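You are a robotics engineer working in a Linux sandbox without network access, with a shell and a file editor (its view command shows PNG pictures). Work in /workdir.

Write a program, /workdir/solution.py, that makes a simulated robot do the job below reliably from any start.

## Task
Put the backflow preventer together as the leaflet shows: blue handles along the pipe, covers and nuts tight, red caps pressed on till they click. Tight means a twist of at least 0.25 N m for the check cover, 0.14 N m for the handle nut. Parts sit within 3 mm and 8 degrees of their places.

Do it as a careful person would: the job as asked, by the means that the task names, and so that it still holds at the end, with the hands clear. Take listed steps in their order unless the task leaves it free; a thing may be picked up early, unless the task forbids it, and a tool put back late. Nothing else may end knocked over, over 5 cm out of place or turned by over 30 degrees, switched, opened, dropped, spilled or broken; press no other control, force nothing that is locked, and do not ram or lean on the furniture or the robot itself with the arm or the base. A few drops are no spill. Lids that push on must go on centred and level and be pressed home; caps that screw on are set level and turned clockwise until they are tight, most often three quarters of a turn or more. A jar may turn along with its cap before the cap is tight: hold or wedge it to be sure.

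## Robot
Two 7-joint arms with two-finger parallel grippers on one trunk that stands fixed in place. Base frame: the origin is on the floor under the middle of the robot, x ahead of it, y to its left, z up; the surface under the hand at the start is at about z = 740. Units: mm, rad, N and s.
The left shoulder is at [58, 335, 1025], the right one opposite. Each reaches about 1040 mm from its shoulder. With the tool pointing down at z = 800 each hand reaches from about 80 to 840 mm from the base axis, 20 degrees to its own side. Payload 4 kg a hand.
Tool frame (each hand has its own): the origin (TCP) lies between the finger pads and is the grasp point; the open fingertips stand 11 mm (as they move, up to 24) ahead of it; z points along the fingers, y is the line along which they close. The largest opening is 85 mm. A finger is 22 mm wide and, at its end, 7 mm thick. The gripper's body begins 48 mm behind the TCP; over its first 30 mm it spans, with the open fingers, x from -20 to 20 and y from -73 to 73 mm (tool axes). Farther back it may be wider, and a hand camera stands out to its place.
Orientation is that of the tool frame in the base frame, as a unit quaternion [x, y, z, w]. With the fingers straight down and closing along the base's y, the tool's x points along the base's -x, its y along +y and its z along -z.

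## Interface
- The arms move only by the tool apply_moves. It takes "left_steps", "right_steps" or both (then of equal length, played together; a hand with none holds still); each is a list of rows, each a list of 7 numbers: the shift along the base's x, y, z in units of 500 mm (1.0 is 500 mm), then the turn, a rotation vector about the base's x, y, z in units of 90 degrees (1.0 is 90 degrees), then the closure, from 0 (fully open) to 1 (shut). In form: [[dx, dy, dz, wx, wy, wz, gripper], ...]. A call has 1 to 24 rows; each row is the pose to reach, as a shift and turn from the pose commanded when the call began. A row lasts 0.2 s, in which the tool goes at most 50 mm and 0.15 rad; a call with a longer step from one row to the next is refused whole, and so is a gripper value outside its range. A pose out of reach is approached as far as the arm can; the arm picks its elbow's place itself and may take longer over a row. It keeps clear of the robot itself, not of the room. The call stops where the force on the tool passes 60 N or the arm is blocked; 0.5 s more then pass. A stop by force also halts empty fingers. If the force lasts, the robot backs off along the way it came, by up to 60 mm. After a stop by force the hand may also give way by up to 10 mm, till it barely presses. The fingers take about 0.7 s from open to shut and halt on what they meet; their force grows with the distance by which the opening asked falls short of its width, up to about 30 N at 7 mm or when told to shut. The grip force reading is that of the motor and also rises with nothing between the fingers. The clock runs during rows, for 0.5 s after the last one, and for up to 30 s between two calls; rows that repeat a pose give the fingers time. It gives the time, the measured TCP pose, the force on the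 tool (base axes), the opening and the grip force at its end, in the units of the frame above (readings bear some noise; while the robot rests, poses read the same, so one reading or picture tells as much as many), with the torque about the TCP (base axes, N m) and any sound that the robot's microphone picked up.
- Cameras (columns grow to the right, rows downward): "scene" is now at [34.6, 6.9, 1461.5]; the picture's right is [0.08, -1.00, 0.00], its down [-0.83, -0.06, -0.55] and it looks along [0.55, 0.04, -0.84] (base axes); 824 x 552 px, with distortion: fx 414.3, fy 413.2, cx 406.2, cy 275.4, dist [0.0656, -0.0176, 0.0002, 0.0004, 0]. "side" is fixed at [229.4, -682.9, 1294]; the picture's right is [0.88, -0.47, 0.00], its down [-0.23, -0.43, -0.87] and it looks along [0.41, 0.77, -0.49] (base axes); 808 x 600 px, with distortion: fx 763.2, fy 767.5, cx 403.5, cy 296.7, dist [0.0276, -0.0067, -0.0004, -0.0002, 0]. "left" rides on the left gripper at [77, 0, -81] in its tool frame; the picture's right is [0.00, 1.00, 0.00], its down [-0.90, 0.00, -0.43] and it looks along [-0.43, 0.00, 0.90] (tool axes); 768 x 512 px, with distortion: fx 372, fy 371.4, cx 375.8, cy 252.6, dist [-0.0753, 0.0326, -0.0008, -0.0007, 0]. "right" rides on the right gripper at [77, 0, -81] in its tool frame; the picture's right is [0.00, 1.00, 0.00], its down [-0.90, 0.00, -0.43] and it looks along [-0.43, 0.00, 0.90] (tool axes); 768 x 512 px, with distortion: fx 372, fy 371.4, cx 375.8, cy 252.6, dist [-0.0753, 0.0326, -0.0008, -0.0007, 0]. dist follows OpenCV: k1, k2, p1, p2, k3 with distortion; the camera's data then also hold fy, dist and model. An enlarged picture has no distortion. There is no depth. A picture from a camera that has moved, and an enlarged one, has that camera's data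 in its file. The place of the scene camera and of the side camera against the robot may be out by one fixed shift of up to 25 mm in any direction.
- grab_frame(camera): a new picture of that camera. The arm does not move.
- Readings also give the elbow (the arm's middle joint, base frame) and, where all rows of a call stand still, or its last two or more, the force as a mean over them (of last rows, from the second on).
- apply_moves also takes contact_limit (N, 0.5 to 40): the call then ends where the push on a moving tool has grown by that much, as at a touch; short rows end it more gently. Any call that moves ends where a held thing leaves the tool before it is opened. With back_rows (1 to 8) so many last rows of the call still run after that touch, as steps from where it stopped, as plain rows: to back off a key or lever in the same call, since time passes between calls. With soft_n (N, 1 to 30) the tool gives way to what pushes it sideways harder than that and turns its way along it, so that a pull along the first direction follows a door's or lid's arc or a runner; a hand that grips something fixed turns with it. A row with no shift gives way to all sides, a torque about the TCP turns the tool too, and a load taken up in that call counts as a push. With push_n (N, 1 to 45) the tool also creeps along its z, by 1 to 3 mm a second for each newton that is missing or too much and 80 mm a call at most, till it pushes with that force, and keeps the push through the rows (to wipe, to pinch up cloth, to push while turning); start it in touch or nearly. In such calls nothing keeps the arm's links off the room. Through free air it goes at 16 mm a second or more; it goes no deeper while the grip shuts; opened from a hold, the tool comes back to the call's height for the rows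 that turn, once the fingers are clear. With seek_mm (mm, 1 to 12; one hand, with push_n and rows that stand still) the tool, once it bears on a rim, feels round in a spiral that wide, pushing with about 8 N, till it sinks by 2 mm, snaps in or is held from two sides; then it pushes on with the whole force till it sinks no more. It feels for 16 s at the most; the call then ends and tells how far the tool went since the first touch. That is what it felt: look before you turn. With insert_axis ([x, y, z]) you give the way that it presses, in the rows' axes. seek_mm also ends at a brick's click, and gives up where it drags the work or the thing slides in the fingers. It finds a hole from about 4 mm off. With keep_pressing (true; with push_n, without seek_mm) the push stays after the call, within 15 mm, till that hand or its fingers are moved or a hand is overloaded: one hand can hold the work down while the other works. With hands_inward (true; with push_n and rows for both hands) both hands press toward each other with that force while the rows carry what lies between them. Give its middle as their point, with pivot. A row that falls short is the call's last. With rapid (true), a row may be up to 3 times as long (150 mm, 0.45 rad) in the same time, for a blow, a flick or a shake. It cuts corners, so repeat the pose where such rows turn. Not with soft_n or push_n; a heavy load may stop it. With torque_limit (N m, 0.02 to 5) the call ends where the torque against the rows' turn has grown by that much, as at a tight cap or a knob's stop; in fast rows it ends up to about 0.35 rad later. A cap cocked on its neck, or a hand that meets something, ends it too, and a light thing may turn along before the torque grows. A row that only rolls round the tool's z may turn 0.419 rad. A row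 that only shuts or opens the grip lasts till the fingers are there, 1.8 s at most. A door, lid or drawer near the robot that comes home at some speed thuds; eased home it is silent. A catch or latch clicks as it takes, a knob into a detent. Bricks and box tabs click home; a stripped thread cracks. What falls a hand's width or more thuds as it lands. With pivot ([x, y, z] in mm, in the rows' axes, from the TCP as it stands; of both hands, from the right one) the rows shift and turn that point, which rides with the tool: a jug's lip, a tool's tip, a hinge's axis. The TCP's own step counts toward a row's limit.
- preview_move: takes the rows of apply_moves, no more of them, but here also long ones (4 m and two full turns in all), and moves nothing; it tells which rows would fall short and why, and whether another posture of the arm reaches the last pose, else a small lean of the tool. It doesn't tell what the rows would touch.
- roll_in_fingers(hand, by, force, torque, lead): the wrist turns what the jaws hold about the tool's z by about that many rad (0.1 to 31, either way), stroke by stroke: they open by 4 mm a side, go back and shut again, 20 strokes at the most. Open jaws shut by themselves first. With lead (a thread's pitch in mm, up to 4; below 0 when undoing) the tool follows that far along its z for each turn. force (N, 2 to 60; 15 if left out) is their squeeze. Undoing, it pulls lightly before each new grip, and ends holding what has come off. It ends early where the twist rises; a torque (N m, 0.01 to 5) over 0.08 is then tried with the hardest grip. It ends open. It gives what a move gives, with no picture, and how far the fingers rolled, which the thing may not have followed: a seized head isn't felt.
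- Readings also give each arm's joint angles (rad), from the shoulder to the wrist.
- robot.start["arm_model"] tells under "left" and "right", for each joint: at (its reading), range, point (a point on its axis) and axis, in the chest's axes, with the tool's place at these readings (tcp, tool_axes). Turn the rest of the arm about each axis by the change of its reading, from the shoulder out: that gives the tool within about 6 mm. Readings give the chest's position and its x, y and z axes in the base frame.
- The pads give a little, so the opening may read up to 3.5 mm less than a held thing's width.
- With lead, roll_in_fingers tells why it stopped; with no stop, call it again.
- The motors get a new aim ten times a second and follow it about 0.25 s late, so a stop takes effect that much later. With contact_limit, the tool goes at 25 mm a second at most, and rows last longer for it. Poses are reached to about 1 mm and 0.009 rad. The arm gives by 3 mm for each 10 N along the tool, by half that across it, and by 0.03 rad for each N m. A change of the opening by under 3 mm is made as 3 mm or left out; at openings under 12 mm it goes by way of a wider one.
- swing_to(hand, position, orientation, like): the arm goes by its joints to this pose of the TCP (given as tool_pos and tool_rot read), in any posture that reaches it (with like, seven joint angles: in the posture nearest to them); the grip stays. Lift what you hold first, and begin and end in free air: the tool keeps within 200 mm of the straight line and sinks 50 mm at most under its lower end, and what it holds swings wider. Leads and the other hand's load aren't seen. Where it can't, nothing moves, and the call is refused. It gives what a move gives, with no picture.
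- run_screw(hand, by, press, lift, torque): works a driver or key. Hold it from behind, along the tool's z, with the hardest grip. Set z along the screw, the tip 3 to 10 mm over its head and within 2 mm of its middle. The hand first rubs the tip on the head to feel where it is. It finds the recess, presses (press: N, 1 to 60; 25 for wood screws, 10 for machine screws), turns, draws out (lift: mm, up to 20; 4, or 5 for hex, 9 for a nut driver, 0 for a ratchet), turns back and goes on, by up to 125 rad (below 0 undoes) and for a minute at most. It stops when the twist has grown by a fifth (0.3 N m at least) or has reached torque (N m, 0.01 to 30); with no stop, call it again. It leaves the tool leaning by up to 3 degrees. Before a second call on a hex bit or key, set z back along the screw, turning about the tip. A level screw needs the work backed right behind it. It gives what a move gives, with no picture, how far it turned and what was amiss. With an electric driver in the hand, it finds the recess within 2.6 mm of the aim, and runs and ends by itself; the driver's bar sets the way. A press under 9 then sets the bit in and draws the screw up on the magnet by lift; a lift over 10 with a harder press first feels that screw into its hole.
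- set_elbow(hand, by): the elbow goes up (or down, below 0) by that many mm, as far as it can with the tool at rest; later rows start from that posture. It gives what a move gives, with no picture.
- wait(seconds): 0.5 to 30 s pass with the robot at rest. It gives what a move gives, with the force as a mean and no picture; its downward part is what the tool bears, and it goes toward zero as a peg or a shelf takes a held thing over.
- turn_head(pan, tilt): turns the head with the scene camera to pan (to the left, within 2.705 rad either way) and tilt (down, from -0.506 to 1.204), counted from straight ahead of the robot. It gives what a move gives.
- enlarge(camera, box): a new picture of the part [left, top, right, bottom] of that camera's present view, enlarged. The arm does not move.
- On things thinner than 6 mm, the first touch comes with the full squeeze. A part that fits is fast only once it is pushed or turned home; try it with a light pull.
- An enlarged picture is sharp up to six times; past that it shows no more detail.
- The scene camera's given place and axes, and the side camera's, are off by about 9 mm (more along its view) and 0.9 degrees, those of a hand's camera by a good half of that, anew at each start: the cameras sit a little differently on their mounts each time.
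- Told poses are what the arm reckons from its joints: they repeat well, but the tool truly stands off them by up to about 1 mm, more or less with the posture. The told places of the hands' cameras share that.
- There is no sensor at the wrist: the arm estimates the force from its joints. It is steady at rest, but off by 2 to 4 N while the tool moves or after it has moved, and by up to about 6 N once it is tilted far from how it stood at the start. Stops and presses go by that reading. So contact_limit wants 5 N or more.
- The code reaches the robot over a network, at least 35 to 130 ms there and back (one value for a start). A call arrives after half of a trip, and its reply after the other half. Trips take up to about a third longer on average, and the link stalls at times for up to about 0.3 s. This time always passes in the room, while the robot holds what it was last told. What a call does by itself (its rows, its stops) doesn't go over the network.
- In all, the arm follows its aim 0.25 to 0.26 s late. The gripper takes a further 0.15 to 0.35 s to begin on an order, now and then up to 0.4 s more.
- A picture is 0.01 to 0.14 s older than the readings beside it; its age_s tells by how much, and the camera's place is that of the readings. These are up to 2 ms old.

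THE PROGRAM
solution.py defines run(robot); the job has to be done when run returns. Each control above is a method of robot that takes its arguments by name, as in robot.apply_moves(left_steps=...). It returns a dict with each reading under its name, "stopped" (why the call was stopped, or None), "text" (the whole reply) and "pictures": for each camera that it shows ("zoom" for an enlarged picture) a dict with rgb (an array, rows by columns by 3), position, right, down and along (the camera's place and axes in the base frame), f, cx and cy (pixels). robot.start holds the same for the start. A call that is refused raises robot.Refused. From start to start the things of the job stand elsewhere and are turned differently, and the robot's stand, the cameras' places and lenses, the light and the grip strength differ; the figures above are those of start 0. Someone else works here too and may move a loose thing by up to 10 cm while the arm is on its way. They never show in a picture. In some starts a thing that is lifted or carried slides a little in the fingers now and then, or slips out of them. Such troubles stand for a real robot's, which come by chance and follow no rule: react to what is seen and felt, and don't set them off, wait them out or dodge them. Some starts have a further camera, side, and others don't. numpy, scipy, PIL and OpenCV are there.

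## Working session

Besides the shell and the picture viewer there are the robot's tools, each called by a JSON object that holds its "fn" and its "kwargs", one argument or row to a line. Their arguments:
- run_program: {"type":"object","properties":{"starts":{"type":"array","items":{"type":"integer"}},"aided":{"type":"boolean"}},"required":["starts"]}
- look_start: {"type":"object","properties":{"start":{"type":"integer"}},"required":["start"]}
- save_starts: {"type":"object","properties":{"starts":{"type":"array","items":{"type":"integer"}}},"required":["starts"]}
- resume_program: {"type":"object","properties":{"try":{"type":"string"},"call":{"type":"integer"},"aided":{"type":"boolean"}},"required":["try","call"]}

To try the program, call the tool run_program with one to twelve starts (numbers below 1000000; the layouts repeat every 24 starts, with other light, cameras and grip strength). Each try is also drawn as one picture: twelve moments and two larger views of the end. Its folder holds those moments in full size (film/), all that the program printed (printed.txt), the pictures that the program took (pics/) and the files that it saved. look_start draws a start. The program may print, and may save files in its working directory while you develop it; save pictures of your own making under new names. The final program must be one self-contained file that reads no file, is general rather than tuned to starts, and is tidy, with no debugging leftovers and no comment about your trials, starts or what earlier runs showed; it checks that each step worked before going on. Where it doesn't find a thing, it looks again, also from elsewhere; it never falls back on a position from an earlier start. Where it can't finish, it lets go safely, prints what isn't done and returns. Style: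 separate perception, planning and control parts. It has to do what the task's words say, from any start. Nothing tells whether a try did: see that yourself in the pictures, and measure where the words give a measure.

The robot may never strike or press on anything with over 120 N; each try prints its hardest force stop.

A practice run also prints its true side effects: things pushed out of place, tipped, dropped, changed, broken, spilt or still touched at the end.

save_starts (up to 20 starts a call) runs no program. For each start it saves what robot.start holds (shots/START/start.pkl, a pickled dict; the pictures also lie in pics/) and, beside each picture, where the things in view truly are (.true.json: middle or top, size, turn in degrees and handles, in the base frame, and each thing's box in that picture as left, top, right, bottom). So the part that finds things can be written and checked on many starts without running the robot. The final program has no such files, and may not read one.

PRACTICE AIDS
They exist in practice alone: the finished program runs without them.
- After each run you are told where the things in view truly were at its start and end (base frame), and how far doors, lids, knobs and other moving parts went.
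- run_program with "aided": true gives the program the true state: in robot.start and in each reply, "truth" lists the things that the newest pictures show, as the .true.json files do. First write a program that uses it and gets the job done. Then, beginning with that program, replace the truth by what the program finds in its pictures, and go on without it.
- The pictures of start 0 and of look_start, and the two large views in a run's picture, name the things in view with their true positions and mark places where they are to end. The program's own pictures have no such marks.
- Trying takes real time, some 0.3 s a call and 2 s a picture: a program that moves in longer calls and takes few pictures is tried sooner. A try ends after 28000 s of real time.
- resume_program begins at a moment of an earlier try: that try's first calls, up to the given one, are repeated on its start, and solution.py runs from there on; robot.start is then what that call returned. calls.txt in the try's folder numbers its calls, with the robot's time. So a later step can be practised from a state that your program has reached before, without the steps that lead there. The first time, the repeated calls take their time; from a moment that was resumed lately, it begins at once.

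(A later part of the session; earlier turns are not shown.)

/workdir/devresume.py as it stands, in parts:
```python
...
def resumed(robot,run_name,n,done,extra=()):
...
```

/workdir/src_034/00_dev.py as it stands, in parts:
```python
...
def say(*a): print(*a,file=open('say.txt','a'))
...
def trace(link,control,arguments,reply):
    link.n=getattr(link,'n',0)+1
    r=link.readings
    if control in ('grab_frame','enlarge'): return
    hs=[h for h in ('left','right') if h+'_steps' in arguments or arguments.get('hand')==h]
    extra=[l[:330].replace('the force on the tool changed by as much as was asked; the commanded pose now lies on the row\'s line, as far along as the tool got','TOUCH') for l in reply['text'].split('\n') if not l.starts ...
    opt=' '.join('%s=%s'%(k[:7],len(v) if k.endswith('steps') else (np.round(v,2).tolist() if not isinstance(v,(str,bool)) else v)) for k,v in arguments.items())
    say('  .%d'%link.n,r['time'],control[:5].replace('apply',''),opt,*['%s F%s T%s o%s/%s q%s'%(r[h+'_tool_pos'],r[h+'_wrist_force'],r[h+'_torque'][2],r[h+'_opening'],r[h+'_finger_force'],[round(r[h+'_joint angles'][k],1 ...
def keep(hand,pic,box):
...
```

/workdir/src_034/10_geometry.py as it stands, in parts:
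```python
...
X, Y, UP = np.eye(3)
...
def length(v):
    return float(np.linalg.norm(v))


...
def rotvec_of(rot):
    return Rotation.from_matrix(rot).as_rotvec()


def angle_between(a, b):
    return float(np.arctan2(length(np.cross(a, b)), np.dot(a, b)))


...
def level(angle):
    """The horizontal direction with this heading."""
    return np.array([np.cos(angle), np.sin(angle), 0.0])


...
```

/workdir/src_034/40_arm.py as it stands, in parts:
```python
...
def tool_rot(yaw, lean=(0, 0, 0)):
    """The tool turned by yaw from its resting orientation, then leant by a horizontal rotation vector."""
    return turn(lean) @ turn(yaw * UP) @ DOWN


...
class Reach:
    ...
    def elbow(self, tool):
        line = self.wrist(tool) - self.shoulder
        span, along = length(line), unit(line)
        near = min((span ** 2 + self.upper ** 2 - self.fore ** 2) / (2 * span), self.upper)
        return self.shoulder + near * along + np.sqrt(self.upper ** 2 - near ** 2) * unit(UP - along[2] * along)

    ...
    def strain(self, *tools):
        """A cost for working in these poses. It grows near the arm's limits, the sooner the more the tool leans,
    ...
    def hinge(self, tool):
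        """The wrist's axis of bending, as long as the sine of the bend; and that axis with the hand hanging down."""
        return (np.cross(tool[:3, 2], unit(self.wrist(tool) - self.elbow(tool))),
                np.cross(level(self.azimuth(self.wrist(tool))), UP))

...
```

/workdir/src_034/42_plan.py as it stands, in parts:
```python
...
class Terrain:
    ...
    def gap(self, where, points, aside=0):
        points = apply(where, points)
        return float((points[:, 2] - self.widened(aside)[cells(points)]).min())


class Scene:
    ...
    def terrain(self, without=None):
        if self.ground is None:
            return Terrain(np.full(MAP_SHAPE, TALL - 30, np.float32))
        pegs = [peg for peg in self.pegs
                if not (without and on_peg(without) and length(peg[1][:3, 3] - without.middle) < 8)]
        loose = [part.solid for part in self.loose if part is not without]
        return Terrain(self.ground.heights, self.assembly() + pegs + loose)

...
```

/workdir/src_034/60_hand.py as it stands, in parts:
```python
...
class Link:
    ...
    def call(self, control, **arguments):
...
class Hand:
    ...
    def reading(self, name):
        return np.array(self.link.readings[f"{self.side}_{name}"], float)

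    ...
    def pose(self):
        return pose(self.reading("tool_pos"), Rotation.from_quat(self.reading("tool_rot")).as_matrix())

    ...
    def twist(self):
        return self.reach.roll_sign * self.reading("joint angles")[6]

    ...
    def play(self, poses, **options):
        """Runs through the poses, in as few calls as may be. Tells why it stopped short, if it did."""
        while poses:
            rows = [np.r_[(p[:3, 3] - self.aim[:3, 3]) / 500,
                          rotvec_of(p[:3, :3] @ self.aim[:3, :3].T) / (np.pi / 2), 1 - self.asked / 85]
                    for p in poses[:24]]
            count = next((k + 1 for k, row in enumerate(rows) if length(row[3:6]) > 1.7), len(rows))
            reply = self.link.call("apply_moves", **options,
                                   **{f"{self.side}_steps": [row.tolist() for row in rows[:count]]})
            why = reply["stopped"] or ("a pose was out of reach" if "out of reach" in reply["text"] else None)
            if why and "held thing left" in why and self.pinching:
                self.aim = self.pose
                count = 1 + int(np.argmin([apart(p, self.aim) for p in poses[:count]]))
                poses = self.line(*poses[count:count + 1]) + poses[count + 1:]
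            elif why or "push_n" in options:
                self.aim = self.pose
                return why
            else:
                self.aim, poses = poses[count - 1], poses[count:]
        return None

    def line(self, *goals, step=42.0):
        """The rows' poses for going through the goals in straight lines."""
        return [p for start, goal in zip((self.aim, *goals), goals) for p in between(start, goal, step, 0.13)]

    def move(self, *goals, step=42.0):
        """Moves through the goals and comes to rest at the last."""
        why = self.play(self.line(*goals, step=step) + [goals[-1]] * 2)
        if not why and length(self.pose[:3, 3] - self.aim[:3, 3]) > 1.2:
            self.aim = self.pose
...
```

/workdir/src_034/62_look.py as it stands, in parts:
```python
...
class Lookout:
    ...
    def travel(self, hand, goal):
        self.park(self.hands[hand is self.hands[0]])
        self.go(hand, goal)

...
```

```bash
cd /workdir && cat > ed.py <<'E'
def sub(f,a,b):
    f='/workdir/src/'+f; s=open(f).read(); assert s.count(a)==1,(f,a,s.count(a)); open(f,'w').write(s.replace(a,b))
E
python3 - <<'E'
from ed import sub
sub('60_hand.py','''        """Runs through the poses, in as few calls as may be. Tells why it stopped short, if it did."""
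        while poses:
''','''        """Runs through the poses, with a pause after a long turn or a deep lean. Tells why it stopped, if it did."""
        def far(p):
            return (length(rotvec_of(p[:3, :3] @ self.aim[:3, :3].T)) > 2.67
                    or (p[2, 2] > -0.79 and angle_between(p[:3, 2], self.aim[:3, 2]) > 0.35))

        while poses:
''')
sub('60_hand.py','''            count = next((k + 1 for k, row in enumerate(rows) if length(row[3:6]) > 1.7), len(rows))
''','''            count = next((k + 1 for k, p in enumerate(poses[:24]) if far(p)), len(rows))
''')
sub('60_hand.py','''                self.aim, poses = poses[count - 1], poses[count:]
        return None
''','''                self.aim, poses = poses[count - 1], poses[count:]
                if length(rows[count - 1][3:6]) > 0.1:
                    self.raise_elbow()
        return None

    def raise_elbow(self):
        """As the tool turns, the arm may swing its elbow out and down toward the table. This brings it back up."""
        sag = self.reach.elbow(self.pose)[2] - self.reading("elbow")[2]
        if sag > 100:
            self.link.call("set_elbow", hand=self.side, by=float(sag - 30))
''')
sub('00_dev.py',"""o%s/%s q%s'%(""","""o%s/%s e%d q%s'%(""")
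sub('00_dev.py',"""r[h+'_finger_force'],[round(r[h+'_joint angles'][k],1) for k in (2,5,6)])""","""r[h+'_finger_force'],r[h+'_elbow'][2],[round(r[h+'_joint angles'][k],1) for k in (2,4,5,6)])""")
E
cat > tr1.py <<'E'
def trial(robot):
    job=resumed(robot,'031_start70',107,[]); sc=job.scene; rng=np.random.default_rng(1); terrain=sc.terrain()
    for hand in job.hands[::-1]:
        sg=1 if hand.side=='left' else -1; hand.asked=20.
        def draw(lo,hi,most):
            while True:
                T=pose((rng.uniform(330,620),sg*rng.uniform(-80,330),rng.uniform(860,900)),tool_rot(rng.uniform(-np.pi,np.pi),np.radians(rng.uniform(lo,hi))*level(rng.uniform(-np.pi,np.pi))))
                if hand.reach.strain(T)<most and terrain.gap(T,hand.points,12)>20: return T
        for k in range(9):
            for T in (draw(0,30,3),draw(45,88,10)):
                try: job.travel(hand,T); res='ok'
                except Setback as e: res=str(e)[:80]
                q=hand.reading('joint angles')
                say('GO',hand.side,T[:3,3].round(),'lean %.0f'%np.degrees(angle_between(T[:3,2],-UP)),'hinge %.2f'%np.dot(*hand.reach.hinge(T)),'twist %.1f/%.1f'%(hand.reach.twist(T),hand.twist),'sag %.0f'%(hand.reach.elbow(hand.pose)[2]-hand.reading('elbow')[2]),q,res)
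E
./mk.sh devresume.py tr1.py
```

```text
(no output)
```

{"fn": "resume_program", "kwargs": {
  "try": "031_start70",
  "call": 107
}}

```text
start 70: the program ran to its end; ended at 406 s after 87 calls; force stops 0; side effects: none; picture: runs/036_start70/film.png
truly, at the start (base frame, mm): backflow preventer middle [649.0, -11.0, 785.0], turned 33.0 degrees; check seat middle [541.0, 356.0, 762.0], turned -17.0 degrees; check poppet middle [498.0, 286.0, 763.0], turned 122.0 degrees; check spring middle [527.0, 428.0, 747.0], turned -92.0 degrees; cover gasket middle [665.0, 230.0, 761.0], turned -90.0 degrees; tee handle middle [711.0, 445.0, 751.0], turned -38.0 degrees; check seat middle [587.0, -253.0, 764.0], turned -132.0 degrees; check poppet middle [570.0, -177.0, 763.0], turned 10.0 degrees; check spring middle [483.0, -225.0, 756.0], turned -147.0 degrees; cover gasket middle [660.0, -238.0, 761.0], turned -91.0 degrees; tee handle middle [775.0, -345.0, 754.0], turned 125.0 degrees; check cover middle [665.0, 305.0, 768.0], turned -90.0 degrees; handle nut middle [730.0, 380.0, 760.0], turned -90.0 degrees; test cock cap middle [732.0, 347.0, 757.0], turned -116.0 degrees; check cover middle [659.0, -313.0, 768.0], turned -91.0 degrees; handle nut middle [722.0, -390.0, 760.0], turned -91.0 degrees
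truly, at the end (base frame, mm): backflow preventer middle [567.0, 24.0, 785.0], turned 33.0 degrees; check seat middle [541.0, 356.0, 762.0], turned -17.0 degrees; check poppet middle [498.0, 286.0, 763.0], turned 122.0 degrees; check spring middle [527.0, 428.0, 747.0], turned -92.0 degrees; cover gasket middle [665.0, 230.0, 761.0], turned -90.0 degrees; tee handle middle [711.0, 445.0, 751.0], turned -38.0 degrees; check seat middle [587.0, -253.0, 764.0], turned -132.0 degrees; check poppet middle [570.0, -177.0, 763.0], turned 10.0 degrees; check spring middle [483.0, -225.0, 756.0], turned -147.0 degrees; cover gasket middle [660.0, -238.0, 761.0], turned -91.0 degrees; tee handle middle [775.0, -345.0, 754.0], turned 125.0 degrees; check cover middle [665.0, 305.0, 768.0], turned -90.0 degrees; handle nut middle [730.0, 380.0, 760.0], turned -90.0 degrees; test cock cap middle [732.0, 347.0, 757.0], turned -116.0 degrees; check cover middle [659.0, -313.0, 768.0], turned -91.0 degrees; handle nut middle [722.0, -390.0, 760.0], turned -91.0 degrees
```

```bash
cd /workdir; grep 'GO\|set_e\|swing\|leant\|reach' runs/036_start70/say.txt | sed 's/ F\[.*\] T[-0-9.]* o[0-9./]*//' | cut -c1-210
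```

```text
GO right [ 478. -310.  866.] lean 9 hinge 0.61 twist -0.1/-0.4 sag 8 [-0.39  0.5  -0.46  1.93  0.11  0.68 -0.41] ok
  .5 176.3 set_e hand=right by=78.75 [570.4, -87.9, 881.9] e1158 q[-0.6, -0.8, 1.3, 0.7]
GO right [570. -88. 882.] lean 77 hinge 0.37 twist 0.9/0.7 sag 34 [-0.37  1.25 -0.57  1.28 -0.75  1.29  0.65] ok
GO right [389. -28. 890.] lean 15 hinge 0.92 twist 0.8/0.7 sag 3 [ 0.65  0.66 -0.31  1.52  0.34  1.23  0.69] ok
GO right [ 609. -217.  882.] lean 52 hinge 0.75 twist 1.2/1.2 sag -5 [ 0.53  1.21 -0.02  0.69  0.69  1.87  1.19] ok
GO right [480.  32. 885.] lean 18 hinge 1.00 twist -2.2/-2.0 sag 2 [ 0.91  0.97  0.39  0.9  -0.19  1.61 -2.01] ok
GO right [ 373. -256.  887.] lean 53 hinge 0.98 twist -1.6/-1.4 sag 5 [ 0.45  0.93  0.33  1.39 -0.09  1.78 -1.43] ok
GO right [385.  47. 894.] lean 26 hinge 0.35 twist -1.1/-1.0 sag -0 [ 0.62  0.44 -0.07  1.98 -0.65  0.45 -1.01] ok
GO right [ 392. -182.  892.] lean 51 hinge 0.32 twist 1.0/0.3 sag 83 [-1.    0.87 -1.05  2.25 -0.43  0.43  0.31] ok
GO right [589. -93. 884.] lean 20 hinge 0.98 twist -0.4/-0.4 sag -1 [ 0.45  1.05 -0.21  0.74  0.34  1.69 -0.45] ok
GO right [ 530. -125.  863.] lean 54 hinge 0.37 twist 1.3/1.2 sag 13 [ 0.66  0.87 -0.41  1.77  1.33  1.34  1.2 ] ok
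GO right [ 477. -242.  872.] lean 16 hinge 0.52 twist -2.1/-2.1 sag -1 [ 0.41  0.42  0.05  2.02  0.39  0.59 -2.13] ok
GO right [ 435. -232.  861.] lean 61 hinge 0.37 twist -2.0/-2.2 sag 19 [-0.78  0.87 -0.45  2.09 -0.94  0.87 -2.2 ] ok
  .27 241.4 set_e hand=right by=103.79 [372.5, -29.2, 880.8] e1355 q[-0.8, 0.1, 0.7, 1.3]
GO right [367. -11. 882.] lean 24 hinge 0.69 twist 2.2/1.6 sag 45 [-0.04  0.74 -0.9   1.78  0.19  0.83  1.6 ] ok
GO right [ 352. -315.  882.] lean 68 hinge 0.90 twist -0.8/-0.7 sag 2 [-0.33  0.97  0.13  1.6  -0.48  1.74 -0.72] ok
GO right [343.   8. 868.] lean 14 hinge 0.91 twist 2.4/1.9 sag 48 [ 0.44  0.84 -0.88  1.54  0.66  1.32  1.9 ] ok
GO right [ 455. -201.  866.] lean 46 hinge 0.57 twist 1.0/0.8 sag 7 [ 0.61  0.72 -0.34  1.9   1.02  1.24  0.81] ok
GO right [393. -90. 879.] lean 9 hinge 0.80 twist -1.6/-1.5 sag -2 [ 0.76  0.5   0.05  1.8   0.14  0.94 -1.53] ok
GO right [ 599. -175.  865.] lean 65 hinge 0.41 twist -0.8/-0.7 sag -0 [ 0.89  1.02  0.18  1.48  1.02  1.24 -0.72] ok
GO left [513. 173. 861.] lean 24 hinge 0.82 twist -1.3/-0.8 sag 51 [-0.37  0.89 -0.86  1.52  0.27  1.06  0.77] ok
GO left [524. 204. 867.] lean 48 hinge 0.67 twist -0.5/-0.1 sag 40 [-0.58  0.96 -0.69  1.55 -0.28  1.04  0.09] ok
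GO left [517. 308. 874.] lean 2 hinge 0.74 twist -1.5/-1.0 sag 31 [-0.47  0.67 -0.79  1.74  0.56  0.94  1.  ] ok
GO left [409. 156. 892.] lean 57 hinge 0.87 twist 1.6/1.7 sag -0 [ 0.06  0.96 -0.07  1.32 -0.44  1.74 -1.67] ok
GO left [546. -28. 892.] lean 5 hinge 0.99 twist -0.4/-0.2 sag 12 [ 0.45  0.96 -0.5   0.92  0.4   1.44  0.21] ok
GO left [389.  65. 882.] lean 50 hinge 0.35 twist 1.9/1.9 sag 4 [-0.08  0.65 -0.23  2.07 -1.04  0.89 -1.93] ok
GO left [530. 262. 874.] lean 24 hinge 0.75 twist -0.7/-0.3 sag 25 [-0.51  0.75 -0.64  1.62 -0.    0.94  0.34] ok
GO left [566. 111. 871.] lean 86 hinge 0.34 twist 1.0/1.2 sag 25 [-0.37  1.33 -0.47  1.24 -0.86  1.46 -1.2 ] ok
GO left [517.  34. 888.] lean 10 hinge 0.96 twist 2.0/2.0 sag -2 [ 0.69  0.78  0.12  1.21  0.02  1.28 -1.97] ok
GO left [588. 291. 896.] lean 61 hinge 0.53 twist 1.7/1.6 sag 5 [ 0.78  0.94  0.34  1.5   0.81  1.22 -1.63] ok
GO left [589.  92. 871.] lean 9 hinge 0.97 twist 0.5/0.6 sag 3 [ 0.26  0.91 -0.27  1.05  0.13  1.33 -0.61] ok
GO left [425. 307. 899.] lean 47 hinge 0.96 twist -0.3/-0.0 sag 15 [-0.37  0.91 -0.43  1.34 -0.04  1.68  0.02] ok
GO left [601. 290. 889.] lean 22 hinge 0.95 twist -1.7/-1.4 sag 33 [-0.07  0.98 -0.72  1.09  0.79  1.61  1.42] ok
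GO left [540. 118. 891.] lean 68 hinge 0.31 twist -2.2/-2.1 sag 35 [ 0.62  1.03 -0.61  1.7   1.52  1.74  2.07] ok
GO left [581. 295. 885.] lean 22 hinge 0.98 twist -0.2/0.1 sag 26 [-0.28  0.98 -0.62  1.02  0.27  1.56 -0.1 ] ok
GO left [431. -46. 886.] lean 69 hinge 0.46 twist 2.0/2.1 sag 17 [ 0.02  1.07 -0.42  1.46 -0.81  1.25 -2.11] ok
GO left [562. 285. 899.] lean 8 hinge 0.77 twist 2.3/2.2 sag -1 [ 0.05  0.55  0.03  1.63 -0.14  0.89 -2.25] ok
  .83 399.2 swing hand=left positio=[400.0, 470.0, 1000.0] like=[-0.34, 0.4, -0.83, 1.39, 0.29, 1.48, 0.0] orienta=[1.0, -0.0, 0.0, 0.0] [400.3, 469.9, 999.8] e1436 q[-0.4, 0.1, 1.2, 0.3]
GO left [455.  34. 886.] lean 80 hinge -0.02 twist -0.6/2.5 sag 7 [ 1.13  1.01 -0.24  2.07  1.66  1.58 -2.49] ok
```

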